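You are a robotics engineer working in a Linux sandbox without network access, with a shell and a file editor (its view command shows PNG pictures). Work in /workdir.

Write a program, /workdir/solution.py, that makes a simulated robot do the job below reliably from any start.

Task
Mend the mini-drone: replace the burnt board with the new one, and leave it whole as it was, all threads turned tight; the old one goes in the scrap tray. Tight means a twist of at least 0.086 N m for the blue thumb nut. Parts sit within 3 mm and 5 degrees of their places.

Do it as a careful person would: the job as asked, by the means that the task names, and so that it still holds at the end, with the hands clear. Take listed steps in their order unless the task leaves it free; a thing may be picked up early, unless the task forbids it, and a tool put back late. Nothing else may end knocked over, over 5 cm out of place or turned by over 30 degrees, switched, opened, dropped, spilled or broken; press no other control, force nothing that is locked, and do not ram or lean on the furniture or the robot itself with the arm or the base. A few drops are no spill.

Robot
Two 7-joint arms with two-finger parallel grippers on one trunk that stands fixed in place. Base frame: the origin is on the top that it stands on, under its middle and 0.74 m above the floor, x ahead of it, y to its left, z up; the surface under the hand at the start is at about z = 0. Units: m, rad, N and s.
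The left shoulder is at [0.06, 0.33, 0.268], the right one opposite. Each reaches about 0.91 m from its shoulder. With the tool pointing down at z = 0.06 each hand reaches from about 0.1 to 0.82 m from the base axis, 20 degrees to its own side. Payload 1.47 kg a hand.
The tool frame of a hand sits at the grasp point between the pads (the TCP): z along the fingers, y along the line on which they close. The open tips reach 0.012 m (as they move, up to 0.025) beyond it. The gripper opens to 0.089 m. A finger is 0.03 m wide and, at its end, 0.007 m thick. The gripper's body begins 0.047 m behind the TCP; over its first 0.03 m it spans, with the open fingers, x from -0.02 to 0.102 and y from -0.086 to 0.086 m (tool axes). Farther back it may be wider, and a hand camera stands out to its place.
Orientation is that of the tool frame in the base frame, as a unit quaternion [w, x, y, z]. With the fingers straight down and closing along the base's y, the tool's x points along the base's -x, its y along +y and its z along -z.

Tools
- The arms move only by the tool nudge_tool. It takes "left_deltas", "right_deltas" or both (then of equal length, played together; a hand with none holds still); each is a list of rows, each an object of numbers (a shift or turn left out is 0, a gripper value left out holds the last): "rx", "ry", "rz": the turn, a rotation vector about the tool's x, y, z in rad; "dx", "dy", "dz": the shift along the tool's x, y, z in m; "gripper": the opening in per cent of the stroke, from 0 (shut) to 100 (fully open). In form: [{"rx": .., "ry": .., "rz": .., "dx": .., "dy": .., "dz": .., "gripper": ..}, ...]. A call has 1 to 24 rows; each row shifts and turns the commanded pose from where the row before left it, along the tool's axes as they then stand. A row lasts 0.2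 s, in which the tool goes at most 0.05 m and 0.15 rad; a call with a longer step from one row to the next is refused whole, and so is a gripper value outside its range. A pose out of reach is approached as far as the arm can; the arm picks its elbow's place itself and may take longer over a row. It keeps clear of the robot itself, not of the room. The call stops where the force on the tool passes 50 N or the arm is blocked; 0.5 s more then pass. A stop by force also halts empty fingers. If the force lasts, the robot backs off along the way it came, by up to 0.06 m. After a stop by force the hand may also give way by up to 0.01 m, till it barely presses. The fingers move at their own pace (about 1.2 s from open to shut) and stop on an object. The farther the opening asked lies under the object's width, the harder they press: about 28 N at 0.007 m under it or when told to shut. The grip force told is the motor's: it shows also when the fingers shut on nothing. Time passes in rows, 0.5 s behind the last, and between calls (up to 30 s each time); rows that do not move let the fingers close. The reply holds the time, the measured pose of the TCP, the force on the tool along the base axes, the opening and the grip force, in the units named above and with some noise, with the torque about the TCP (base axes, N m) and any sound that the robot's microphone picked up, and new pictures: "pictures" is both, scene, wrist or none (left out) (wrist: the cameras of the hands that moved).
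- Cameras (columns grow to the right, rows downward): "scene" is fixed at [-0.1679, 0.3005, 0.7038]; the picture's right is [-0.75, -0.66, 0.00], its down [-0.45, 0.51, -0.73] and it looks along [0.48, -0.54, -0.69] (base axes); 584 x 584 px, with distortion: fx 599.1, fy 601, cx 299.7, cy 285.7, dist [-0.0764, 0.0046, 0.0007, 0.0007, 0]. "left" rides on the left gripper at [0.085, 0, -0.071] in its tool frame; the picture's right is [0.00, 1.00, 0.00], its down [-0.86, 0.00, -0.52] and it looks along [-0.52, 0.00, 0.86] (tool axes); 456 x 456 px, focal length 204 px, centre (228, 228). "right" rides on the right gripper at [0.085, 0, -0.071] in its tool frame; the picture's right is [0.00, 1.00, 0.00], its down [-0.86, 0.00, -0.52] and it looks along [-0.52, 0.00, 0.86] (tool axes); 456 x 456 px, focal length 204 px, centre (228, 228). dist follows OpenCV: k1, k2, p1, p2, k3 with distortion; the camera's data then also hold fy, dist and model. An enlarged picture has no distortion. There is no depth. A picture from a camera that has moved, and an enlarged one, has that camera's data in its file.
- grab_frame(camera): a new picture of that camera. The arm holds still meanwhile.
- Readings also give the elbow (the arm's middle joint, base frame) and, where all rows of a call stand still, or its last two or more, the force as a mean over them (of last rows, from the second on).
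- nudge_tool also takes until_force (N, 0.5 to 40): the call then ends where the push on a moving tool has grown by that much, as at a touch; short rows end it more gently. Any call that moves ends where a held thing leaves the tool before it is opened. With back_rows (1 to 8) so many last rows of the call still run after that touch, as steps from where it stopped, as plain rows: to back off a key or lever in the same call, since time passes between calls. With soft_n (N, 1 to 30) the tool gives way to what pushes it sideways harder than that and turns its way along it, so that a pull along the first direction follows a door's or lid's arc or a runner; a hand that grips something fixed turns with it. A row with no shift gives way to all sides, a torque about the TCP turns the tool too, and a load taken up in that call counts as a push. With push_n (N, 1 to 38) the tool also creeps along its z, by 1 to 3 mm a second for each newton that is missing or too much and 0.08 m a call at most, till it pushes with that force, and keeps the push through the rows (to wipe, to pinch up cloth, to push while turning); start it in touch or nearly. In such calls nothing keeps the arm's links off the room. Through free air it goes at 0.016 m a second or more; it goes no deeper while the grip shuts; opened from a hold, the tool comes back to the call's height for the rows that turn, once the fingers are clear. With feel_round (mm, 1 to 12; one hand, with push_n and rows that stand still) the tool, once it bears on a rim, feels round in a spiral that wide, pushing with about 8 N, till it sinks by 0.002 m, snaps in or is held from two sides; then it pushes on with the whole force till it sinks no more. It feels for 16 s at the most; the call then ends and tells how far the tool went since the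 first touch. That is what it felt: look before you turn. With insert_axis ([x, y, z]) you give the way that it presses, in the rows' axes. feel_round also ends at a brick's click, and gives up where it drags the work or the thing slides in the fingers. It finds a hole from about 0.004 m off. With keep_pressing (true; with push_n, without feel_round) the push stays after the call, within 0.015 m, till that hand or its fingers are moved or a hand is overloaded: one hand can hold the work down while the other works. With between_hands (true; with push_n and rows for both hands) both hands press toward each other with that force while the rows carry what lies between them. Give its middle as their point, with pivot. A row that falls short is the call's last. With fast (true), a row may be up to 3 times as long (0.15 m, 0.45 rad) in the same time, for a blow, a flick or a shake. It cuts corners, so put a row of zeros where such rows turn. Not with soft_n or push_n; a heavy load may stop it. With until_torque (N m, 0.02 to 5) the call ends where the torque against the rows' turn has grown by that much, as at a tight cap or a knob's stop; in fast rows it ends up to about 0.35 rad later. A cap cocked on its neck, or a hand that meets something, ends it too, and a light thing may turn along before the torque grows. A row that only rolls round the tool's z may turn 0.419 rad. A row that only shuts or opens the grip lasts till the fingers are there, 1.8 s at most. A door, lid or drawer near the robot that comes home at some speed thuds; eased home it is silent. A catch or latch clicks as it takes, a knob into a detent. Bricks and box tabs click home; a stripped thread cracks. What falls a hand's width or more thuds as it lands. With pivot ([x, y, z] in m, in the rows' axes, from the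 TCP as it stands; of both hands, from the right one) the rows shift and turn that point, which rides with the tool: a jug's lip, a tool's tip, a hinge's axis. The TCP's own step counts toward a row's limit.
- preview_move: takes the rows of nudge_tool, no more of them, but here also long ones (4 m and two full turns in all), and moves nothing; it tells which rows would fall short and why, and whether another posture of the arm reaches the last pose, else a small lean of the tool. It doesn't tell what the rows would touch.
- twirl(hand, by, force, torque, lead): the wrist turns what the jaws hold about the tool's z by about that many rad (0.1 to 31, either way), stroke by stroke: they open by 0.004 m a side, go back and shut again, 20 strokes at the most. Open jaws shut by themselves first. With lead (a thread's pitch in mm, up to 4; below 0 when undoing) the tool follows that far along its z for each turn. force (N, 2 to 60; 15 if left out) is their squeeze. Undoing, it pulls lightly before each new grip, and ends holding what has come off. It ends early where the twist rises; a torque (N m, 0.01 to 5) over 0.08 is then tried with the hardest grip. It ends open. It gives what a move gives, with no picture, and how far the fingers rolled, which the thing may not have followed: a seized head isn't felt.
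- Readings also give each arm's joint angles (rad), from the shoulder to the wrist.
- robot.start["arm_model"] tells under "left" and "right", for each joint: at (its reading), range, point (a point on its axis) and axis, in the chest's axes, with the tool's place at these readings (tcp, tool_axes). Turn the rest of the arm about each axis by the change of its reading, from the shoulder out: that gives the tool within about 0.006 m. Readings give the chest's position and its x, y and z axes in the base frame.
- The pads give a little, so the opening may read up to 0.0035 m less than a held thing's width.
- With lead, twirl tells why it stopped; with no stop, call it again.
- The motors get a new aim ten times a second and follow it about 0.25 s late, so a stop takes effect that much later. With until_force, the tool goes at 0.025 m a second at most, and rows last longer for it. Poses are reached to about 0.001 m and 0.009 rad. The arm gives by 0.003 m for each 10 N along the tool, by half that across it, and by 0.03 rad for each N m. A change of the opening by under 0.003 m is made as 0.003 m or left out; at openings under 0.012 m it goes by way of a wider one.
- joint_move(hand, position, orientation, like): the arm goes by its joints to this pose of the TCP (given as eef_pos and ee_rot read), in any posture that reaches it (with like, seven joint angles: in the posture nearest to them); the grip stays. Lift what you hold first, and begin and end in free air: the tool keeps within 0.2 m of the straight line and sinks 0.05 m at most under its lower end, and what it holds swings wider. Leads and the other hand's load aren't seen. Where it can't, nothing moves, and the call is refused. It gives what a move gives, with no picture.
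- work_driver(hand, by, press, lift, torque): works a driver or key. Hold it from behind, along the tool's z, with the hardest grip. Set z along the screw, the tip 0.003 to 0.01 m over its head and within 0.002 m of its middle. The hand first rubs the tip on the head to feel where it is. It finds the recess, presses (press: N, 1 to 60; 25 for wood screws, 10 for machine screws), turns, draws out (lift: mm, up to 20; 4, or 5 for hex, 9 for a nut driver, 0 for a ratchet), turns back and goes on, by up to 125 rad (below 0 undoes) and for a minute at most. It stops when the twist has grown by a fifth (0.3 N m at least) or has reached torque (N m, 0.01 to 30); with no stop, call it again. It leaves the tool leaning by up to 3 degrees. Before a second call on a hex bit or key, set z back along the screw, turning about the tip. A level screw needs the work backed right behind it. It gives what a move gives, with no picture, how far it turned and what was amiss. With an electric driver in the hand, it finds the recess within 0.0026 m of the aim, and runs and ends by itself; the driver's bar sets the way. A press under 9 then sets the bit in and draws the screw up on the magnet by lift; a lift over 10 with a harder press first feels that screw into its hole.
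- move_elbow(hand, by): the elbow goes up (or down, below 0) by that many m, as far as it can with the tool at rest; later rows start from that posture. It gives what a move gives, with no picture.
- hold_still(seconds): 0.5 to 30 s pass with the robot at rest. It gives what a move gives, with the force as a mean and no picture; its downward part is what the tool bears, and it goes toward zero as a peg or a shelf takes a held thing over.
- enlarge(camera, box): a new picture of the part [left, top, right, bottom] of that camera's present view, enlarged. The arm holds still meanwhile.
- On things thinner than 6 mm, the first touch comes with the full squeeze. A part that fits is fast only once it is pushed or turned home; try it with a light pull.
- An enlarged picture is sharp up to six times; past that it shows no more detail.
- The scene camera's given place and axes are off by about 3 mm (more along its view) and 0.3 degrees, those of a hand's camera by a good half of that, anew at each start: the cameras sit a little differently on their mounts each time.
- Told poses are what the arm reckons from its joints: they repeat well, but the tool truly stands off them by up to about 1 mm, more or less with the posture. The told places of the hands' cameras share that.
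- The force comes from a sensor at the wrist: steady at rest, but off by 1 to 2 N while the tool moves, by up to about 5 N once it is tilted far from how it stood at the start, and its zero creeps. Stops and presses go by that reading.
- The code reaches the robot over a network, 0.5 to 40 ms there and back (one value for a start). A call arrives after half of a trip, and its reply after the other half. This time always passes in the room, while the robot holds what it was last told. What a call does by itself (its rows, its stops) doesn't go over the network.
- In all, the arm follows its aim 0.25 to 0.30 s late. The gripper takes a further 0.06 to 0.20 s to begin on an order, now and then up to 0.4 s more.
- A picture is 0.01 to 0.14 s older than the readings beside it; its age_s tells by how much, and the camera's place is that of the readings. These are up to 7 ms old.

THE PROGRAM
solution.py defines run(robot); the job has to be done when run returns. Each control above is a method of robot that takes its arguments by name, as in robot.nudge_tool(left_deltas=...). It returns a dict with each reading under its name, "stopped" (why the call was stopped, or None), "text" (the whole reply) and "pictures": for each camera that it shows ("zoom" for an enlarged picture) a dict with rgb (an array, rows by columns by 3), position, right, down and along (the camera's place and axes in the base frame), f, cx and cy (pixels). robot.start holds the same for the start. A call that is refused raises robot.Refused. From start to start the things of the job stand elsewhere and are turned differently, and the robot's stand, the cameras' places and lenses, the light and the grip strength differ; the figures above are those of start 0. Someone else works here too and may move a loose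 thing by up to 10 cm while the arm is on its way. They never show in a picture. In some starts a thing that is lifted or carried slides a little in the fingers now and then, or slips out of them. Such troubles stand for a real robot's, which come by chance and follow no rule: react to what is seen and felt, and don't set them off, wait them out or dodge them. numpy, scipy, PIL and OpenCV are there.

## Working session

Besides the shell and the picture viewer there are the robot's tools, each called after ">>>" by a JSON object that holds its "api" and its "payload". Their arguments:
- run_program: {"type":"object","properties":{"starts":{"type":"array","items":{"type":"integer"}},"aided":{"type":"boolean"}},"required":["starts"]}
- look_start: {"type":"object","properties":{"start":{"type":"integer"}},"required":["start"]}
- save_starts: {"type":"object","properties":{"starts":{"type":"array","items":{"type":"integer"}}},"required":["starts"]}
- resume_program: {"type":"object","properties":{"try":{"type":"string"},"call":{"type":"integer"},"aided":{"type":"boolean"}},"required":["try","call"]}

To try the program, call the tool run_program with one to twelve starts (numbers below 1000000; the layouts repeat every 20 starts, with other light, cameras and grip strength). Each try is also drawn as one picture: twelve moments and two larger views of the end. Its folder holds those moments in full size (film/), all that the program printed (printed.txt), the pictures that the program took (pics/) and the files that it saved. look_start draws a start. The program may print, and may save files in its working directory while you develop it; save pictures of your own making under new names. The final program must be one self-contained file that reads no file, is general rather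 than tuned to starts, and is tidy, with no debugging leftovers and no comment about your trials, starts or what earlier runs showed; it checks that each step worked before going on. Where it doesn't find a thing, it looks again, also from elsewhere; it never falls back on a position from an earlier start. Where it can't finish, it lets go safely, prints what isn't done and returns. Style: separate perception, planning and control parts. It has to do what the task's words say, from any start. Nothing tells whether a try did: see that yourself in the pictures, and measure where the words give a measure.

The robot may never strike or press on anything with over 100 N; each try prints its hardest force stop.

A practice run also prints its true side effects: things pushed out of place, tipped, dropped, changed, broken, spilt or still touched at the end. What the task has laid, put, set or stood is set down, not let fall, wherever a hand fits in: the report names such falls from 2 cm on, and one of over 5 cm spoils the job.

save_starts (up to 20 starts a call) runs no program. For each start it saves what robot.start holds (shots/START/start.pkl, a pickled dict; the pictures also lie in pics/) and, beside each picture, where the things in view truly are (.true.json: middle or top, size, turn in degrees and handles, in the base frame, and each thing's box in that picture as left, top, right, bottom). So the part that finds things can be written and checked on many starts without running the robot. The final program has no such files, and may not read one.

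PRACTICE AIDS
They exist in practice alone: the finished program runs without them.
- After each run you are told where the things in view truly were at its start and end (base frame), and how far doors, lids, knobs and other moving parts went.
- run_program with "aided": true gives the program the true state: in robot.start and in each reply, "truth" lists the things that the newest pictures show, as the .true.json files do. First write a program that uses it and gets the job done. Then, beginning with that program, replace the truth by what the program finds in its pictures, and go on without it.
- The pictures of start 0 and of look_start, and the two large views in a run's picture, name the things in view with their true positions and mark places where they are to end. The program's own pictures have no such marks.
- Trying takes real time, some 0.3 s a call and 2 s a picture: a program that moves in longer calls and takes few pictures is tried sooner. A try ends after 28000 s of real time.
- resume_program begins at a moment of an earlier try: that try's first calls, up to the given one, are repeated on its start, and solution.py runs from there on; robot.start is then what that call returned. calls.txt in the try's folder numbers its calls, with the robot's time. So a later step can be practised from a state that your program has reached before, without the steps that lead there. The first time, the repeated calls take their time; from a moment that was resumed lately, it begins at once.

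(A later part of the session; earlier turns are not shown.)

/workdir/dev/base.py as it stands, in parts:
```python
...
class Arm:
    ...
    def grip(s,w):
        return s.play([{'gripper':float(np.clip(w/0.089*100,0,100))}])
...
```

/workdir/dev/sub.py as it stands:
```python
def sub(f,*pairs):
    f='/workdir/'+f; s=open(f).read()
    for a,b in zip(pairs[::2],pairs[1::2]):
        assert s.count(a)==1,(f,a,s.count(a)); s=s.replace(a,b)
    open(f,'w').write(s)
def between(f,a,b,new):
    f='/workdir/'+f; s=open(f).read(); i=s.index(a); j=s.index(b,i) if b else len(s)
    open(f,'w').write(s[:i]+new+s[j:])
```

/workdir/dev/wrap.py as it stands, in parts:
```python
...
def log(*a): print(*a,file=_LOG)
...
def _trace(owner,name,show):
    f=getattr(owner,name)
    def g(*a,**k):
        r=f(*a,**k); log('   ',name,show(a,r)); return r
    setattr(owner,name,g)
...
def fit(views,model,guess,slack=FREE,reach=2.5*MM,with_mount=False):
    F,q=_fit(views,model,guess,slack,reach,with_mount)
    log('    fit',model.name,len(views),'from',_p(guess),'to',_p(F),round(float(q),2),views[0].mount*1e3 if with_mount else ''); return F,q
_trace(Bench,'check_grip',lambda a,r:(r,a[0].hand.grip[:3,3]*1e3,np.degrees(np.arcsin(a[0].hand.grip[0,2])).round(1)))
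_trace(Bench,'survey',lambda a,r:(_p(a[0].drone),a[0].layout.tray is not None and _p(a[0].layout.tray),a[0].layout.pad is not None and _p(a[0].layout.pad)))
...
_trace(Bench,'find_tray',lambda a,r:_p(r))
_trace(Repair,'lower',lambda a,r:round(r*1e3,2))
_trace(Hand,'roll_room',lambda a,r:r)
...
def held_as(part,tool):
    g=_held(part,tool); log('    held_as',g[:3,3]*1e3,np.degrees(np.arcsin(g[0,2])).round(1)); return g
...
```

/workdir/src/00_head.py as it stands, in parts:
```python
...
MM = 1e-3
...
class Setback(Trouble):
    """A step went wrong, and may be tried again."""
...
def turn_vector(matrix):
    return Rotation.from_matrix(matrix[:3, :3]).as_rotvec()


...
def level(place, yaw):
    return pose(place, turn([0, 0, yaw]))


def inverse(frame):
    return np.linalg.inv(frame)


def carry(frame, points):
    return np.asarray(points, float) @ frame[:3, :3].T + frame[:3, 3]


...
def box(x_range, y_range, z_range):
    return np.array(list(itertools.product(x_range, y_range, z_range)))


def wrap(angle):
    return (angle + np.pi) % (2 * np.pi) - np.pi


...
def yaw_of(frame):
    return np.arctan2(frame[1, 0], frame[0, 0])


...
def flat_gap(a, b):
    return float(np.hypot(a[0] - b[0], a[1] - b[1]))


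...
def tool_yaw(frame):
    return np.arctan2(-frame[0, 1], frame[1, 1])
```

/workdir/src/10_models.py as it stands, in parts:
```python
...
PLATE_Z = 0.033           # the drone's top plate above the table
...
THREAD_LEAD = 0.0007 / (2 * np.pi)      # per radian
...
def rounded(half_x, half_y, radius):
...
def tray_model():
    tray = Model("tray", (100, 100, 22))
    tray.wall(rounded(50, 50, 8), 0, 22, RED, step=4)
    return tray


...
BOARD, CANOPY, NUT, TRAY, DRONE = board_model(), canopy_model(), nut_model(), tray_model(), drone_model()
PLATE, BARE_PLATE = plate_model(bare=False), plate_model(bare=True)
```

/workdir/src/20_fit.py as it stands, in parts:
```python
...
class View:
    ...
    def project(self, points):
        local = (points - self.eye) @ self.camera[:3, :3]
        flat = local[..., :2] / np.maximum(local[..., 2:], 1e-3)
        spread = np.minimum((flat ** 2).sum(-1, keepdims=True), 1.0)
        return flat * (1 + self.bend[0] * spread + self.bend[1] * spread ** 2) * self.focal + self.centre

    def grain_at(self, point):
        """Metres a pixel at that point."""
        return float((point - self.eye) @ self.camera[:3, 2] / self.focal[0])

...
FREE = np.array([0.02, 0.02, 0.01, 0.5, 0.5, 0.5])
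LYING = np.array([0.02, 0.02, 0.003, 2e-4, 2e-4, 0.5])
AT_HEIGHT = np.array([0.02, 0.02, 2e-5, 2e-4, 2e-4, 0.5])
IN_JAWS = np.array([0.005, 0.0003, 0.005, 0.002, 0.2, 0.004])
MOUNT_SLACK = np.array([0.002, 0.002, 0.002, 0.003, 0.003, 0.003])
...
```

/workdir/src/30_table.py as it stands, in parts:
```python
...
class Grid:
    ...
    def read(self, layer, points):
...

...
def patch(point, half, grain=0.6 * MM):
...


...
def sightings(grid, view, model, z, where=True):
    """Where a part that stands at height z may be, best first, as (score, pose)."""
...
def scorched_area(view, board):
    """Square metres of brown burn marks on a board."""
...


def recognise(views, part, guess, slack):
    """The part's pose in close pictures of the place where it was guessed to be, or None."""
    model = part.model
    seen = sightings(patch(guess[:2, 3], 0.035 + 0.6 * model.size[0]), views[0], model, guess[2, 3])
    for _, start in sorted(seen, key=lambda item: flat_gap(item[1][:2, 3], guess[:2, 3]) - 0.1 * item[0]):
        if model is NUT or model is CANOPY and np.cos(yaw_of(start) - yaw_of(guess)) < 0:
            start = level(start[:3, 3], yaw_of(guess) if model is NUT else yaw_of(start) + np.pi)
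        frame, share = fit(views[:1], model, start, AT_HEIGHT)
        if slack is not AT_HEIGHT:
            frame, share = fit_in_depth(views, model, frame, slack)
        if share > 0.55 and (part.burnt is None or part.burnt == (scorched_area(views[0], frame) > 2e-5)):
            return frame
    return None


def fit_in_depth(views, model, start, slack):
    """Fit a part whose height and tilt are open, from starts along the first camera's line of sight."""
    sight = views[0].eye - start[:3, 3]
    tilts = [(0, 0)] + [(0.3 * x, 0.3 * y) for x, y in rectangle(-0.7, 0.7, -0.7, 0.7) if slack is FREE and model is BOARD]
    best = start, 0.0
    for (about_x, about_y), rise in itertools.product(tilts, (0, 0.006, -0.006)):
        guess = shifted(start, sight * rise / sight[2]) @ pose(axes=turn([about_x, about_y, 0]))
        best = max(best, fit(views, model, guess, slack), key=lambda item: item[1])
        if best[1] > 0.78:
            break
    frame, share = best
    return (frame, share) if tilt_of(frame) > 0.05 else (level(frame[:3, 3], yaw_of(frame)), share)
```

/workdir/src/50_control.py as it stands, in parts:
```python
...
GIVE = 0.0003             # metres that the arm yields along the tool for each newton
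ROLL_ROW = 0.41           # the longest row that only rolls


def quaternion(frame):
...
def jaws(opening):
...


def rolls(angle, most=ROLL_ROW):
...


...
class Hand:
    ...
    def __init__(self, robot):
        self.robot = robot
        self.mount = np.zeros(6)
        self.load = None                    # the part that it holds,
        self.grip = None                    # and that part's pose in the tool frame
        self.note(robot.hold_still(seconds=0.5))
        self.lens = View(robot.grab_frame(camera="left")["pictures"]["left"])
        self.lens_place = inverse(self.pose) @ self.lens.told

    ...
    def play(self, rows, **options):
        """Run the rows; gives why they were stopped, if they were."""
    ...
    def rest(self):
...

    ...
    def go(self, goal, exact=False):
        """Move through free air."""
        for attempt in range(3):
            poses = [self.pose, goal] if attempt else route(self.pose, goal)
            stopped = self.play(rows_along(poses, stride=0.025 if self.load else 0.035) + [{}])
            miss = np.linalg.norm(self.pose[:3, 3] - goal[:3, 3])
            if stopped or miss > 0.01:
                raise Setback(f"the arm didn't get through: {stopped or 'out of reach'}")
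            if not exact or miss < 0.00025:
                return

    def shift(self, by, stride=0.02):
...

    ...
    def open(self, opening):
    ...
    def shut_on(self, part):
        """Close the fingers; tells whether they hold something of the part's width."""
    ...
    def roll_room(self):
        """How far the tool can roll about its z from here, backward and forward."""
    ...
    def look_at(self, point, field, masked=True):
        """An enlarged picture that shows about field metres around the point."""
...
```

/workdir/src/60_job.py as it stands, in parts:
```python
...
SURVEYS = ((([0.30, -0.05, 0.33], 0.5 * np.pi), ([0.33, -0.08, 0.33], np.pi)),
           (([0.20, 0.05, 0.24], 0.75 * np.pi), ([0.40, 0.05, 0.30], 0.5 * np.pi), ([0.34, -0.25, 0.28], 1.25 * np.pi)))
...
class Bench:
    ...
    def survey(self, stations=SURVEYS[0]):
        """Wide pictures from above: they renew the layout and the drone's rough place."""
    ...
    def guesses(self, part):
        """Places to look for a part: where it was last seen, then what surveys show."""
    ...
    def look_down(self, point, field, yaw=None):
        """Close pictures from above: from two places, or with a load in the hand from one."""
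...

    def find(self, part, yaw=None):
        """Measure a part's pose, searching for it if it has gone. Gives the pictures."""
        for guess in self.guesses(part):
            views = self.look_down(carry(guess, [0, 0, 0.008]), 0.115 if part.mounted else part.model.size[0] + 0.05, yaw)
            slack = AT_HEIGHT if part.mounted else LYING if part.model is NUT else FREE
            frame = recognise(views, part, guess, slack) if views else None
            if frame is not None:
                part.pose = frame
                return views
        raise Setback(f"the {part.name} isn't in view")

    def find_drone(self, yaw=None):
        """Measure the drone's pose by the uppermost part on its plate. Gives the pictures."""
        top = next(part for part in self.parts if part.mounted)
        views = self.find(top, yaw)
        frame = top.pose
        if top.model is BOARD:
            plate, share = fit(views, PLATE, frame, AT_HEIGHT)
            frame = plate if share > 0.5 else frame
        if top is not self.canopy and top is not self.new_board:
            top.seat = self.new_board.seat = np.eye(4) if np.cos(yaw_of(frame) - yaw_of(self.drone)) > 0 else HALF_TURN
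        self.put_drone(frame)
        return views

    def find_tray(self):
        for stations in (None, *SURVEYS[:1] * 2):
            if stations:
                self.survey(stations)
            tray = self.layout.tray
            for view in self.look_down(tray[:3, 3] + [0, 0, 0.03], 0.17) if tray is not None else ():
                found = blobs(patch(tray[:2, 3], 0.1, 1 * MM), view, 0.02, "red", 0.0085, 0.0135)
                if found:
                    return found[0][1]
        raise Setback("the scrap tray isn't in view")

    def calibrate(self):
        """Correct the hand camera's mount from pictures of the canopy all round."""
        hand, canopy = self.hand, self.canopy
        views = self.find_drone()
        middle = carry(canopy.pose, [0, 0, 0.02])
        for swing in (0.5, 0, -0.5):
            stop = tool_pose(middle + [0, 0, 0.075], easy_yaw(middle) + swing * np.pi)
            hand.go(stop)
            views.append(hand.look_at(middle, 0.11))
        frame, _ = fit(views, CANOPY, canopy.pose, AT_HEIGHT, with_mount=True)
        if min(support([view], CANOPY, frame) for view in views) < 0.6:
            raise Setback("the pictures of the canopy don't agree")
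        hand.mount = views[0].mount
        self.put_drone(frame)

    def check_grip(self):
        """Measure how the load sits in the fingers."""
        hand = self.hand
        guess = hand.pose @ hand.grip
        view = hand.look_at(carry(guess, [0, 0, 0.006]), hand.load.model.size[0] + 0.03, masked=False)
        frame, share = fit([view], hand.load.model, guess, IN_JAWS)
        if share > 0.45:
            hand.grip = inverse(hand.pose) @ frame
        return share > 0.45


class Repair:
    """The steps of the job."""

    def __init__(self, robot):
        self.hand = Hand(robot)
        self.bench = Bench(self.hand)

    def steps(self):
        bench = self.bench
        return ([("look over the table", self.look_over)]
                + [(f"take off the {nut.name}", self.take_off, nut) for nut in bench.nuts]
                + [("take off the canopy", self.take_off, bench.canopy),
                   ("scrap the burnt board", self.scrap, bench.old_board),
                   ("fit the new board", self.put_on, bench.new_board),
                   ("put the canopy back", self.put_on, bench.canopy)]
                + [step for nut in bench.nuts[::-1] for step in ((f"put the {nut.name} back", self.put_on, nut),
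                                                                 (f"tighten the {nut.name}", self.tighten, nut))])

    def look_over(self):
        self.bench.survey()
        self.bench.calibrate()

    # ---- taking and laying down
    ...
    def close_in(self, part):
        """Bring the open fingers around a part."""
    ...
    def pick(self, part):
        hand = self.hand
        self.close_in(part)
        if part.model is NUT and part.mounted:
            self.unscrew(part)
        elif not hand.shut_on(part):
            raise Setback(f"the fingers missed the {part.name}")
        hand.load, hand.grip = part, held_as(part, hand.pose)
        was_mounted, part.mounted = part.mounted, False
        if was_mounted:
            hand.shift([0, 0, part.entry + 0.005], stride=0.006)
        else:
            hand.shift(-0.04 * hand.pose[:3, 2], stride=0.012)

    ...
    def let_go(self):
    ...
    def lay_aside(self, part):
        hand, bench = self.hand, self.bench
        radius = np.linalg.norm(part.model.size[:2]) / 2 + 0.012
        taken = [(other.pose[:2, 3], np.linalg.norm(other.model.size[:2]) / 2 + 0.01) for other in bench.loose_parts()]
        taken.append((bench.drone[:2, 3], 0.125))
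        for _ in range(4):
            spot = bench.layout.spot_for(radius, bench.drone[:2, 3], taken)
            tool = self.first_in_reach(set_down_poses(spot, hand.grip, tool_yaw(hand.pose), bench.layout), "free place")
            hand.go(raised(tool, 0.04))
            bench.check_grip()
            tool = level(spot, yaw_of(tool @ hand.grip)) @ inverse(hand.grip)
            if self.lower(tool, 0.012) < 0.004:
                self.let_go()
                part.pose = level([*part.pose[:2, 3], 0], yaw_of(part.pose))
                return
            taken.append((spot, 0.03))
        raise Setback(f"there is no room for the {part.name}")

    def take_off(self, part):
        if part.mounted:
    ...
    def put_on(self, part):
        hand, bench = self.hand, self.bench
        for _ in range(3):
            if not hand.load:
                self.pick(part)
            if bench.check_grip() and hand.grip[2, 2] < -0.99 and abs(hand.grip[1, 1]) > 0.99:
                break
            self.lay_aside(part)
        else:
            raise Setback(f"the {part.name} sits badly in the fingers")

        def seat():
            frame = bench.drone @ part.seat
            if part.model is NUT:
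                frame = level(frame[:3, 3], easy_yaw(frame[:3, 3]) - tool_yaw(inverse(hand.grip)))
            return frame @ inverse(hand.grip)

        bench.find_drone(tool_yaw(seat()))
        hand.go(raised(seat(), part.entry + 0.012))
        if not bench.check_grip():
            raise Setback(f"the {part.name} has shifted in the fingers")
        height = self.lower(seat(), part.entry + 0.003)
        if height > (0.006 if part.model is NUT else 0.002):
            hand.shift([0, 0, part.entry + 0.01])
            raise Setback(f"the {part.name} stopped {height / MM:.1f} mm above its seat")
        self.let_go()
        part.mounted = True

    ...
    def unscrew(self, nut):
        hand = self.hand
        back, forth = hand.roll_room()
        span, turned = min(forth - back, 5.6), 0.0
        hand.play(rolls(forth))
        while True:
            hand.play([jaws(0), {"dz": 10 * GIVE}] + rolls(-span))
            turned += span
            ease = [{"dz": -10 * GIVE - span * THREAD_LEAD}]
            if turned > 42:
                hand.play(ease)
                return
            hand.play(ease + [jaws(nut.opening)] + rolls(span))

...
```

View /workdir/view/a.png

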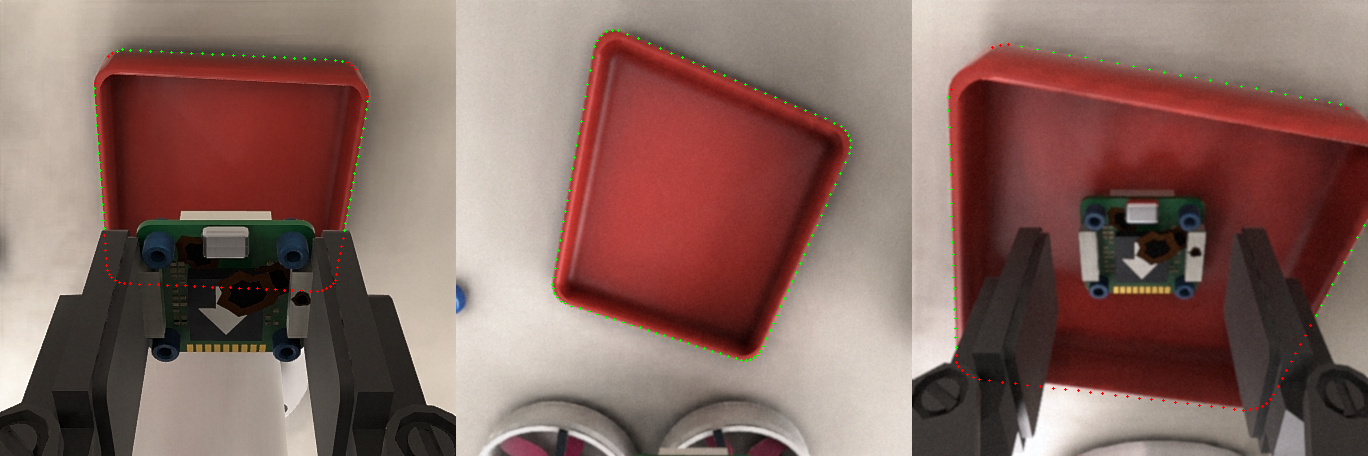

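```bash
cd /workdir; python - <<'E'
exec(open('dev/sub.py').read())
sub('src/10_models.py','rounded(50, 50, 8)','rounded(49.5, 49.5, 8)')
sub('src/20_fit.py','IN_JAWS = np.array([0.005, 0.0003, 0.005, 0.002, 0.2, 0.004])','IN_JAWS = np.array([0.005, 0.001, 0.005, 0.002, 0.2, 0.01])')
between('src/30_table.py','def recognise(','def fit_in_depth','''def recognise(views, part, guess, slack):
    """The part's pose in close pictures of the place where it was guessed to be, or None."""
    model = part.model
    reach = 0.02 if model is NUT and part.mounted else 0.035 + 0.6 * model.size[0]
    seen = sightings(patch(guess[:2, 3], reach), views[0], model, guess[2, 3])
    for _, start in sorted(seen, key=lambda item: flat_gap(item[1][:2, 3], guess[:2, 3]) - 0.1 * item[0]):
        if model is NUT or model is CANOPY and np.cos(yaw_of(start) - yaw_of(guess)) < 0:
            start = level(start[:3, 3], yaw_of(guess) if model is NUT else yaw_of(start) + np.pi)
        frame, share = fit_in_depth(views, model, fit(views[:1], model, start, AT_HEIGHT)[0], slack)
        if share > 0.55 and (part.burnt is None or part.burnt == (scorched_area(views[0], frame) > 2e-5)):
            return frame
    return None


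''')
sub('src/50_control.py','stride=0.025 if self.load else 0.035) + [{}])','stride=0.025 if self.load else 0.035) + SETTLE)',
 'ROLL_ROW = 0.41           # the longest row that only rolls\n','ROLL_ROW = 0.41           # the longest row that only rolls\nSETTLE = [{}] * 4         # rows in which the arm comes to rest\n',
 '''        self.grip = None                    # and that part's pose in the tool frame
''','''        self.grip = None                    # that part's pose in the tool frame,
        self.grip_seen = None               # and that pose as the camera last saw it
''')
between('src/60_job.py','    def find(self, part','    def find_drone','''    def find(self, part, yaw=None):
        """Measure a part's pose, searching for it if it has gone. Gives the pictures."""
        for guess in self.guesses(part):
            field = 0.13 if part.mounted else part.model.size[0] + 0.05
            views = self.look_down(carry(guess, [0, 0, part.model.size[2] / 2]), field, yaw)
            frame = recognise(views, part, guess, LYING if part.mounted or part.model is NUT else FREE) if views else None
            if frame is not None:
                part.pose = frame
                return views
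        raise Setback(f"the {part.name} isn't in view")

''')
sub('src/60_job.py','''        frame = top.pose
        if top.model is BOARD:''','''        frame = top.pose
        if self.hand.mount.any():
            frame = fit(views, top.model, level([*frame[:2, 3], PLATE_Z], yaw_of(frame)), AT_HEIGHT)[0]
        if top.model is BOARD:''')
between('src/60_job.py','    def find_tray','    def calibrate','''    def find_tray(self):
        for stations in (None, *SURVEYS[:1] * 2):
            if stations:
                self.survey(stations)
            rough = self.layout.tray
            views = self.look_down(rough[:3, 3] + [0, 0, 0.02], 0.16) if rough is not None else []
            if views:
                tray, share = fit(views, TRAY, level([*rough[:2, 3], 0], yaw_of(rough)), AT_HEIGHT, reach=8 * MM)
                if share > 0.55:
                    return tray
        raise Setback("the scrap tray isn't in view")

''')
between('src/60_job.py','    def check_grip','class Repair','''    def check_grip(self):
        """See whether the load has slid in the fingers since the last look; gives by how much."""
        hand, model = self.hand, self.hand.load.model
        guess = hand.pose @ (hand.grip if hand.grip_seen is None else hand.grip_seen)
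        view = hand.look_at(carry(guess, [0, 0, 0.006]), model.size[0] + 0.03, masked=False)
        frame, share = fit([view], model, guess, AT_HEIGHT if model is NUT else IN_JAWS, reach=4 * MM)
        if share < 0.45:
            return np.inf
        corners = box(*[(-0.5, 0.5)] * 2, [0.5]) * model.size * (0.1 if model is NUT else 1)
        slid = np.abs(view.project(carry(frame, corners)) - view.project(carry(guess, corners))).mean(0).max()
        slid *= view.grain_at(frame[:3, 3]) * (hand.grip_seen is not None)
        if slid > 0.25 * MM:
            hand.grip = inverse(hand.pose) @ frame @ inverse(hand.grip_seen) @ hand.grip
        if slid > 0.25 * MM or hand.grip_seen is None:
            hand.grip_seen = inverse(hand.pose) @ frame
        return slid

    def seat_error(self, part):
        """How a part that was put on stands against its place: sideways, in height and in angle."""
        seat = self.drone @ part.seat
        views = self.look_down(carry(seat, [0, 0, part.model.size[2] / 2]), 0.11 if part is self.canopy else 0.09)
        frame = recognise(views, part, part.pose, LYING if part.model is NUT else FREE) if views else None
        if frame is None:
            return np.inf, np.inf, np.inf
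        part.pose = frame
        if part is not self.canopy:
            base, share = fit(views, CANOPY if part.model is NUT else PLATE, self.drone, LYING)
            seat = base @ part.seat if share > 0.4 else seat
        error = inverse(seat) @ frame
        return np.hypot(*error[:2, 3]), error[2, 3], 0.0 if part.model is NUT else np.linalg.norm(turn_vector(error))


''')
sub('src/60_job.py','''        if part.model is NUT and part.mounted:
            self.unscrew(part)
        elif not hand.shut_on(part):
            raise Setback(f"the fingers missed the {part.name}")
        hand.load, hand.grip = part, held_as(part, hand.pose)
''','''        grip = held_as(part, hand.pose)
        if not hand.shut_on(part):
            raise Setback(f"the fingers missed the {part.name}")
        if part.model is NUT and part.mounted:
            self.unscrew(part)
        hand.load, hand.grip, hand.grip_seen = part, grip, None
        self.bench.check_grip()
''',
'''            if bench.check_grip() and hand.grip[2, 2]''','''            if bench.check_grip() < np.inf and hand.grip[2, 2]''',
'''        if not bench.check_grip():
            raise''','''        if bench.check_grip() == np.inf:
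            raise''',
'''        self.let_go()
        part.mounted = True
''','''        self.let_go()
        part.mounted = True
        aside, above, askew = bench.seat_error(part)
        if aside > 0.002 or above > (0.006 if part.model is NUT else 0.0015) or askew > np.radians(4):
            part.mounted = False
            raise Setback(f"the {part.name} doesn't sit in its place")
''',
'''        hand.play(rolls(forth))
        while True:''','''        hand.play([jaws(nut.opening)] + rolls(forth))
        while True:''')
sub('dev/wrap.py',"_trace(Repair,'lower'","_trace(Bench,'seat_error',lambda a,r:np.array(r)*[1e3,1e3,57.3])\n_trace(Repair,'lower'","lambda a,r:(r,a[0].hand.grip[:3,3]*1e3","lambda a,r:(round(float(r)*1e3,2),a[0].hand.grip[:3,3]*1e3")
E
cat > dev/x1.py <<'E'

def _tighten(self,nut):
    hand=self.hand; self.close_in(nut)
    back,forth=hand.roll_room(); span=min(forth-back,5.6); turned=0
    hand.play(rolls(back)); fast=nut is self.bench.nuts[1]
    while turned<(50 if fast else 27):
        y0=tool_yaw(hand.pose)
        st=hand.play([jaws(0),{'dz':10*GIVE}]+rolls(span),until_torque=0.05)
        if st:
            for i in range(3): hand.rest()
            break
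        turned+=span
        hand.play([{'dz':-10*GIVE+span*THREAD_LEAD},jaws(nut.opening)]+rolls(-span))
    log('TURNED',turned)
    if not fast:
        done=False
        while not done and turned<50:
            hand.play([jaws(0),{'dz':10*GIVE}]); a=0
            while a<span-0.3:
                hand.play([{'rz':0.3}]); a+=0.3; turned+=0.3
                if abs(hand.twist)>0.035: done=True; break
            if not done: hand.play([{'dz':-10*GIVE+a*THREAD_LEAD},jaws(nut.opening)]+rolls(-a))
        log('TURNED',turned)
    hand.play([{'dz':-10*GIVE},jaws(nut.opening)]); b,f=hand.roll_room(); hand.play(rolls(max(b,-2.5))+SETTLE)
    hand.play([jaws(0),{'dz':20*GIVE}]+SETTLE)
    for i in range(24):
        hand.play([{'rz':0.06},{}]); log('   yaw',round(tool_yaw(hand.pose),3),'twist',round(hand.twist,3))
        if fast and abs(hand.twist)>0.13: break
    hand.play([{'dz':-20*GIVE},jaws(nut.opening)]); hand.shift([0,0,0.04]); self.bench.find_drone(); self.bench.seat_error(nut)
Repair.tighten=_tighten
_uns=Repair.unscrew
def _unscrew(self,nut):
    hand = self.hand
    back, forth = hand.roll_room()
    span, turned = min(forth - back, 5.6), 0.0
    hand.play([jaws(nut.opening)] + rolls(forth))
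    while True:
        hand.play([jaws(0), {"dz": 10 * GIVE}] + rolls(-span))
        turned += span
        ease = [{"dz": -10 * GIVE - span * THREAD_LEAD}]
        if turned>25:
            log('PULL',turned); hand.play(ease+[{'dz':-0.002}]+SETTLE); hand.play([{'dz':-0.002}]+SETTLE); ease=[{'dz':0.004}]
        if turned > 42:
            hand.play(ease)
            return
        hand.play(ease + [jaws(nut.opening)] + rolls(span))
Repair.unscrew=_unscrew
E
./build.sh dev/wrap.py dev/x1.py
```

```text
1406 solution.py
```

>>> {"api": "run_program", "payload": {"starts": [2,4,5,9], "aided": true}}

```text
start 2: the program ran to its end; ended at 136 s after 83 calls; force stops 0; side effects: none; picture: runs/011_start2/film.png
truly, at the start (base frame, m): ducted frame middle [0.352, -0.105, 0.03], turned -82.0 degrees; new board middle [0.176, -0.166, 0.005], turned 26.0 degrees; drone canopy middle [0.353, -0.105, 0.043], turned -82.0 degrees; blue thumb nut middle [0.322, -0.109, 0.059], turned -82.0 degrees; blue thumb nut middle [0.384, -0.1, 0.059], turned -82.0 degrees; burnt board middle [0.353, -0.105, 0.038], turned -82.0 degrees; scrap tray top [0.23, -0.3, 0.004], turned -93.0 degrees; mini-drone leaflet middle [0.569, -0.115, 0.133], turned -90.0 degrees; lithium cell middle [0.381, 0.193, 0.041], turned -90.0 degrees; lithium cell middle [0.329, 0.193, 0.041], turned -90.0 degrees; lithium cell middle [0.381, 0.245, 0.041], turned -90.0 degrees; lithium cell middle [0.329, 0.245, 0.041], turned -90.0 degrees; cell stand middle [0.355, 0.245, 0.009], turned -90.0 degrees; spares pad middle [0.23, 0.06, 0.004], turned -86.0 degrees; lithium cell middle [0.381, 0.297, 0.041], turned -90.0 degrees; lithium cell middle [0.329, 0.297, 0.041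], turned -90.0 degrees
truly, at the end (base frame, m): ducted frame middle [0.352, -0.105, 0.03], turned -82.0 degrees; new board middle [0.176, -0.166, 0.005], turned 26.0 degrees; drone canopy middle [0.353, -0.105, 0.043], turned -82.0 degrees; blue thumb nut middle [0.322, -0.109, 0.059], turned -82.0 degrees; blue thumb nut middle [0.384, -0.1, 0.059], turned -82.0 degrees; burnt board middle [0.353, -0.105, 0.038], turned -82.0 degrees; scrap tray top [0.23, -0.3, 0.004], turned -93.0 degrees; mini-drone leaflet middle [0.569, -0.115, 0.133], turned -90.0 degrees; spares pad middle [0.23, 0.06, 0.004], turned -86.0 degrees; scrap tray middle [0.23, -0.3, 0.011], turned -93.0 degrees; lithium cell middle [0.329, 0.193, 0.041], turned -90.0 degrees; lithium cell middle [0.381, 0.193, 0.041], turned -90.0 degrees; red socket cap middle [0.243, 0.21, 0.014], turned -90.0 degrees; lithium cell middle [0.329, 0.245, 0.041], turned -90.0 degrees; lithium cell middle [0.381, 0.245, 0.041], turned -90.0 degrees; cell stand middle [0.355, 0.245, 0.009], turned -90.0 degrees
look over the table: the pictures of the canopy don't agree
look over the table: the pictures of the canopy don't agree
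look over the table: the pictures of the canopy don't agree
look over the table: the pictures of the canopy don't agree
look over the table: the pictures of the canopy don't agree
not done: look over the table, take off the first nut, take off the second nut, take off the canopy, scrap the burnt board, fit the new board, put the canopy back, put the second nut back, tighten the second nut, put the first nut back, tighten the first nut
calls 83 wall 161

start 4: the program ran to its end; ended at 690 s after 398 calls; force stops 0; side effects: none; picture: runs/011_start4/film.png
truly, at the start (base frame, m): ducted frame middle [0.188, -0.147, 0.03], turned -90.0 degrees; new board middle [0.074, 0.039, 0.011], turned -17.0 degrees; drone canopy middle [0.189, -0.147, 0.043], turned -90.0 degrees; blue thumb nut middle [0.158, -0.147, 0.059], turned -90.0 degrees; blue thumb nut middle [0.22, -0.147, 0.059], turned -90.0 degrees; burnt board middle [0.189, -0.147, 0.038], turned -90.0 degrees; scrap tray top [0.18, -0.35, 0.004], turned -93.0 degrees; mini-drone leaflet middle [0.461, -0.208, 0.133], turned -93.0 degrees; lithium cell middle [0.331, 0.143, 0.041], turned -90.0 degrees; lithium cell middle [0.279, 0.143, 0.041], turned -90.0 degrees; lithium cell middle [0.331, 0.195, 0.041], turned -90.0 degrees; scrap tray middle [0.18, -0.35, 0.011], turned -93.0 degrees; lithium cell middle [0.279, 0.195, 0.041], turned -90.0 degrees; cell stand middle [0.305, 0.195, 0.009], turned -90.0 degrees; spares pad middle [0.121, 0.048, 0.004], turned -89.0 degrees; red socket cap middle [0.193, 0.16, 0.014], turned -90.0 degrees
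truly, at the end (base frame, m): ducted frame middle [0.187, -0.146, 0.03], turned -85.0 degrees; new board middle [0.074, 0.039, 0.011], turned -17.0 degrees; blue thumb nut middle [0.246, 0.021, 0.006], turned -45.0 degrees; blue thumb nut middle [0.284, -0.297, 0.006], turned -40.0 degrees; burnt board middle [0.2, -0.351, 0.009], turned -93.0 degrees; scrap tray top [0.18, -0.35, 0.004], turned -93.0 degrees; spares pad middle [0.121, 0.048, 0.004], turned -89.0 degrees; scrap tray middle [0.18, -0.35, 0.011], turned -93.0 degrees; mini-drone leaflet middle [0.461, -0.208, 0.133], turned -93.0 degrees; lithium cell middle [0.279, 0.143, 0.041], turned -90.0 degrees; red socket cap middle [0.193, 0.16, 0.014], turned -90.0 degrees; brass thumb nut middle [0.137, 0.16, 0.012], turned 90.0 degrees; small parts board middle [0.165, 0.195, 0.01], turned -90.0 degrees; cell stand middle [0.305, 0.195, 0.009], turned -90.0 degrees; brass thumb nut middle [0.137, 0.23, 0.012], turned 90.0 degrees
done: look over the table
done: take off the first nut
done: take off the second nut
done: take off the canopy
done: scrap the burnt board
fit the new board: the new board isn't in view
fit the new board: the new board isn't in view
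fit the new board: the new board isn't in view
fit the new board: the new board isn't in view
fit the new board: the new board isn't in view
not done: fit the new board, put the canopy back, put the second nut back, tighten the second nut, put the first nut back, tighten the first nut
calls 398 wall 1136

start 5: the program ran to its end; ended at 807 s after 564 calls; force stops 0; side effects: none; picture: runs/011_start5/film.png
truly, at the start (base frame, m): ducted frame middle [0.211, -0.162, 0.03], turned -98.0 degrees; new board middle [0.458, -0.169, 0.005], turned -76.0 degrees; drone canopy middle [0.212, -0.162, 0.043], turned -98.0 degrees; blue thumb nut middle [0.181, -0.158, 0.059], turned -98.0 degrees; blue thumb nut middle [0.243, -0.166, 0.059], turned -98.0 degrees; burnt board middle [0.212, -0.162, 0.038], turned -98.0 degrees; scrap tray top [0.28, -0.35, 0.004], turned -93.0 degrees; scrap tray middle [0.28, -0.35, 0.011], turned -93.0 degrees; mini-drone leaflet middle [0.61, -0.151, 0.133], turned -89.0 degrees; lithium cell middle [0.431, 0.143, 0.041], turned -90.0 degrees; lithium cell middle [0.379, 0.143, 0.041], turned -90.0 degrees; lithium cell middle [0.431, 0.195, 0.041], turned -90.0 degrees; spares pad middle [0.28, 0.01, 0.004], turned -86.0 degrees; lithium cell middle [0.379, 0.195, 0.041], turned -90.0 degrees; cell stand middle [0.405, 0.195, 0.009], turned -90.0 degrees; lithium cell middle [0.431, 0.247, 0.041], turned -90.0 degrees
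truly, at the end (base frame, m): ducted frame middle [0.209, -0.18, 0.03], turned -126.0 degrees; new board middle [0.21, -0.181, 0.038], turned -126.0 degrees; drone canopy middle [0.21, -0.181, 0.043], turned -126.0 degrees; blue thumb nut middle [0.185, -0.162, 0.059], turned -164.0 degrees; blue thumb nut middle [0.235, -0.199, 0.063], turned 46.0 degrees; burnt board middle [0.278, -0.35, 0.009], turned -93.0 degrees; scrap tray top [0.28, -0.35, 0.004], turned -93.0 degrees; spares pad middle [0.28, 0.01, 0.004], turned -86.0 degrees; scrap tray middle [0.28, -0.35, 0.011], turned -93.0 degrees; brass thumb nut middle [0.237, 0.16, 0.012], turned 90.0 degrees; red socket cap middle [0.293, 0.16, 0.014], turned -90.0 degrees; lithium cell middle [0.379, 0.143, 0.041], turned -90.0 degrees; small parts board middle [0.265, 0.195, 0.01], turned -90.0 degrees; lithium cell middle [0.431, 0.143, 0.041], turned -90.0 degrees; brass thumb nut middle [0.237, 0.23, 0.012], turned 90.0 degrees; mini-drone leaflet middle [0.61, -0.151, 0.133], turned -89.0 degrees
done: look over the table
done: take off the first nut
done: take off the second nut
done: take off the canopy
scrap the burnt board: the scrap tray isn't in view
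done: scrap the burnt board
done: fit the new board
done: put the canopy back
put the second nut back: the second nut stopped 6.8 mm above its seat
put the second nut back: the second nut stopped 6.5 mm above its seat
done: put the second nut back
done: tighten the second nut
done: put the first nut back
done: tighten the first nut
calls 564 wall 1828

start 9: the program ran to its end; ended at 606 s after 365 calls; force stops 0; side effects: none; picture: runs/011_start9/film.png
truly, at the start (base frame, m): ducted frame middle [0.207, -0.162, 0.03], turned -80.0 degrees; new board middle [0.249, -0.001, 0.011], turned -155.0 degrees; drone canopy middle [0.208, -0.162, 0.043], turned -80.0 degrees; blue thumb nut middle [0.177, -0.167, 0.059], turned -80.0 degrees; blue thumb nut middle [0.238, -0.157, 0.059], turned -80.0 degrees; burnt board middle [0.208, -0.162, 0.038], turned -80.0 degrees; scrap tray top [0.28, -0.35, 0.004], turned -93.0 degrees; mini-drone leaflet middle [0.531, -0.173, 0.133], turned -99.0 degrees; lithium cell middle [0.431, 0.143, 0.041], turned -90.0 degrees; lithium cell middle [0.379, 0.143, 0.041], turned -90.0 degrees; spares pad middle [0.29, 0.023, 0.004], turned -68.0 degrees; lithium cell middle [0.431, 0.195, 0.041], turned -90.0 degrees; lithium cell middle [0.379, 0.195, 0.041], turned -90.0 degrees; cell stand middle [0.405, 0.195, 0.009], turned -90.0 degrees; red socket cap middle [0.293, 0.16, 0.014], turned -90.0 degrees; scrap tray middle [0.28, -0.35, 0.011], turned -93.0 degrees
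truly, at the end (base frame, m): ducted frame middle [0.207, -0.163, 0.03], turned -75.0 degrees; new board middle [0.208, -0.163, 0.038], turned -75.0 degrees; drone canopy middle [0.581, 0.12, 0.01], turned -75.0 degrees; blue thumb nut middle [0.377, -0.056, 0.006], turned -7.0 degrees; blue thumb nut middle [0.175, 0.038, 0.006], turned -32.0 degrees; burnt board middle [0.279, -0.35, 0.009], turned -3.0 degrees; scrap tray top [0.28, -0.35, 0.004], turned -93.0 degrees; lithium cell middle [0.431, 0.143, 0.041], turned -90.0 degrees; lithium cell middle [0.431, 0.195, 0.041], turned -90.0 degrees; lithium cell middle [0.431, 0.247, 0.041], turned -90.0 degrees; lithium cell middle [0.379, 0.143, 0.041], turned -90.0 degrees; cell stand middle [0.405, 0.195, 0.009], turned -90.0 degrees; lithium cell middle [0.379, 0.195, 0.041], turned -90.0 degrees; lithium cell middle [0.379, 0.247, 0.041], turned -90.0 degrees; mini-drone leaflet middle [0.535, -0.174, 0.133], turned -101.0 degrees; red socket cap middle [0.293, 0.16, 0.014], turned -90.0 degrees
done: look over the table
done: take off the first nut
done: take off the second nut
done: take off the canopy
scrap the burnt board: the burnt board slipped out of the fingers
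done: scrap the burnt board
fit the new board: the new board stopped 11.4 mm above its seat
done: fit the new board
put the canopy back: the fingers missed the canopy
put the canopy back: the fingers missed the canopy
put the canopy back: the fingers missed the canopy
put the canopy back: the fingers missed the canopy
put the canopy back: the fingers missed the canopy
not done: put the canopy back, put the second nut back, tighten the second nut, put the first nut back, tighten the first nut
calls 365 wall 975
```

```bash
cd /workdir; cat > dev/lg.sh <<'E'
#!/bin/sh
# lg.sh run 'from regex' nlines : compact log
grep -v "  truth" /workdir/runs/$1/log.txt | awk "/$2/{f=1} f" | grep -v "^[0-9]* \(preview [0-9]* ok\|enlarge\|grab_frame\)" | sed "s/(left hand): the force on the tool changed by as much.*/TOUCH/; s/{'until_force': \([0-9.]*\)}/uf\1/; s/{'until_torque': \([0-9.]*\)}/ut\1/; s/np.float64//g; s/array//g; s/, / /g; s/nudge //; s/  */ /g" | cut -c1-${4:-175} | head -$3
E
chmod +x dev/lg.sh; dev/lg.sh 011_start5 'done: put the second nut back' 200 | grep -v "^[0-9]* 2 t=" | awk '/done: tighten the second/{exit} 1' | paste -s -d'\n' | head -70
```

```text
##### done: put the second nut back
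316 8 t=536.5 [0.1914 -0.1044 0.1532] q7 0.176 w 0.0259 F [-0.24 -0.09 -0.62] T [0.01 0.0 0.0] 
318 7 t=538.5 [0.212 -0.1603 0.1525] q7 0.353 w 0.0259 F [-0.48 0.02 -0.36] T [-0.04 -0.09 0.0] 
 fit canopy 1 from [211.5 -159.6 33.0] y174.9 t0.0 to [212.2 -161.0 33.0] y174.7 t0.0 0.66 
 fit canopy 2 from [212.2 -161.0 33.0] y174.7 t0.0 to [212.2 -160.9 33.0] y174.7 t0.0 0.72 
 fit canopy 2 from [212.6 -161.7 39.0] y174.7 t0.0 to [212.2 -160.9 33.0] y174.7 t0.0 0.72 
 fit canopy 2 from [211.9 -160.2 27.0] y174.7 t0.0 to [212.2 -160.9 32.9] y174.7 t0.0 0.74 
 fit canopy 2 from [212.2 -160.9 33.0] y174.7 t0.0 to [212.2 -160.9 33.0] y174.7 t0.0 0.72 
 fit thumb nut 2 from [243.1 -163.8 53.0] y174.7 t0.0 to [243.2 -163.4 56.6] y157.4 t0.0 0.72 
 fit thumb nut 2 from [242.4 -164.5 59.0] y174.7 t0.0 to [243.1 -163.7 57.2] y130.7 t0.0 0.8 
321 8 t=540.9 [0.2432 -0.1637 0.1397] q7 0.646 w 0.0259 F [0.09 -0.12 -0.63] T [0.0 -0.02 0.0] 
 fit thumb nut 1 from [243.1 -163.7 57.2] y130.7 t0.0 to [243.1 -163.7 57.2] y130.7 t0.0 0.88 
323 7 t=542.8 [0.243 -0.164 0.0986] q7 0.693 w 0.0259 F [0.19 -0.13 -0.46] T [-0.01 0.0 0.0] 
324 5 t=544.4 [0.243 -0.164 0.0986] q7 0.693 w 0.0259 F [0.03 -0.01 -0.28] T [0.0 0.03 0.0] 
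325 5 t=545.9 [0.2434 -0.1634 0.0976] q7 0.691 w 0.0259 F [-0.02 -0.27 -0.35] T [0.04 0.0 0.01] 
326 9 uf3.0 t=548.3 [0.2431 -0.1627 0.0858] q7 0.696 w 0.0259 F [0.0 -0.1 -0.6] T [0.01 0.0 0.0] 
327 preview 24 fall short: row 15 16 17 18 19 20 21 22 23 24 (row 15: the arm would meet the robot's body; short by 0.0 m and 0.279 rad; another posture of 
328 preview 24 fall short: row 18 19 20 21 22 23 24 (row 18: joint 7 at its end (1 is at the shoulder); short by 0.0 m and 0.122 rad; another posture of the ar
 roll_room [-3.12 3.84]
329 8 t=551.1 [0.2431 -0.163 0.0856] q7 3.063 w 0.0259 F [-0.2 0.5 -0.3] T [-0.08 -0.03 -0.01] 
330 16 [0] ut0.05 t=554.4 [0.2443 -0.1641 0.0849] q7 0.894 w 0.0156 F [-0.8 0.6 1.2] T [0.05 0.0 0.0] stopped in row 10 (left hand): the torque grew by the amount asked; the c
331 hold_ 0 {'seconds': 0.5} t=555.4 [0.2446 -0.1644 0.0849] q7 0.894 w 0.0156 F [-0.56 0.36 0.3] T [0.05 0.0 0.0] 
332 hold_ 0 {'seconds': 0.5} t=556.4 [0.2447 -0.1644 0.0849] q7 0.894 w 0.0156 F [-0.52 0.2 -0.02] T [0.06 0.01 -0.01] 
333 hold_ 0 {'seconds': 0.5} t=557.4 [0.2447 -0.1644 0.0849] q7 0.894 w 0.0156 F [-0.51 0.16 -0.05] T [0.07 0.02 0.0] 
TURNED 0
334 2 [29] t=558.6 [0.2447 -0.1645 0.088] q7 0.895 w 0.0257 F [-0.2 -0.1 -0.3] T [0.01 -0.02 0.0] 
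335 preview 24 fall short: row 12 13 14 15 16 17 18 19 20 21 22 23 24 (row 12: the arm would meet the robot's body; short by 0.0 m and 0.279 rad; another
336 preview 24 fall short: row 21 22 23 24 (row 21: joint 7 at its end (1 is at the shoulder); short by 0.0 m and 0.122 rad; another posture of the arm reaches th
 roll_room [-2.4 4.56]
337 10 t=561.2 [0.2452 -0.1647 0.0885] q7 3.065 w 0.0257 F [-0.19 -0.52 -0.38] T [0.06 -0.03 0.0] 
338 6 [0] t=563.5 [0.2462 -0.1657 0.0883] q7 3.061 w 0.0161 F [-2.4 2.96 11.32] T [0.1 -0.03 0.0] 
 yaw -0.929 twist 0.021
 yaw -0.99 twist 0.001
 yaw -1.047 twist -0.01
 yaw -1.113 twist -0.01
 yaw -1.172 twist -0.02
 yaw -1.23 twist -0.01
 yaw -1.287 twist -0.02
 yaw -1.348 twist -0.01
 yaw -1.412 twist -0.01
 yaw -1.469 twist -0.01
 yaw -1.531 twist -0.01
 yaw -1.591 twist -0.02
 yaw -1.649 twist -0.011
 yaw -1.708 twist -0.021
 yaw -1.771 twist -0.01
 yaw -1.835 twist -0.02
 yaw -1.89 twist -0.021
 yaw -1.948 twist -0.01
 yaw -2.008 twist -0.011
 yaw -2.068 twist -0.011
 yaw -2.129 twist -0.01
 yaw -2.19 twist -0.011
 yaw -2.253 twist -0.02
 yaw -2.314 twist -0.011
363 2 [29] t=587.5 [0.2451 -0.1641 0.0879] q7 1.763 w 0.0259 F [-0.1 -0.6 -0.7] T [0.08 -0.02 0.0] 
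364 4 t=588.9 [0.2453 -0.1648 0.1281] q7 1.81 w 0.0259 F [-0.1 -0.3 -0.3] T [0.04 -0.02 0.0] 
366 9 t=591.2 [0.1705 -0.2051 0.1523] q7 1.983 w 0.0259 F [-0.48 -0.26 -0.61] T [0.0 -0.06 0.0] 
368 7 t=593.2 [0.2125 -0.1612 0.1527] q7 1.916 w 0.0259 F [-0.07 -0.22 -0.41] T [0.05 -0.02 0.0] 
 fit canopy 1 from [213.2 -161.8 33.0] y175.0 t0.0 to [214.2 -160.6 33.0] y174.8 t0.0 0.7 
 fit canopy 2 from [214.2 -160.6 33.0] y174.8 t0.0 to [214.2 -160.7 33.5] y174.9 t0.0 0.78 
 fit canopy 2 from [214.2 -160.7 33.0] y174.9 t0.0 to [214.0 -160.9 33.0] y174.9 t0.0 0.78 
371 8 t=595.5 [0.2049 -0.2076 0.1692] q7 1.932 w 0.0259 F [0.14 -0.2 -0.41] T [-0.04 0.03 0.0] 
373 7 t=597.5 [0.2447 -0.164 0.1693] q7 1.854 w 0.0259 F [-0.07 -0.28 -0.41] T [0.01 -0.01 0.0] 
 fit thumb nut 1 from [244.7 -164.4 53.0] y174.9 t0.0 to [244.8 -163.8 53.0] y179.7 t0.0 0.64 
 fit thumb nut 2 from [244.8 -163.8 53.0] y179.7 t0.0 to [244.6 -163.7 55.1] y-172.2 t0.0 0.67 
 fit thumb nut 2 from [245.3 -163.2 59.0] y179.7 t0.0 to [245.3 -163.1 57.1] y158.6 t0.0 0.72 
 fit thumb nut 2 from [244.2 -164.5 47.0] y179.7 t0.0 to [244.2 -164.5 48.3] y168.3 t0.0 0.37 
 fit canopy 2 from [214.0 -160.9 33.0] y174.9 t0.0 to [214.1 -160.4 33.2] y174.9 t0.0 0.94 
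 seat_error [0.2822 3.9023 0. ]
```

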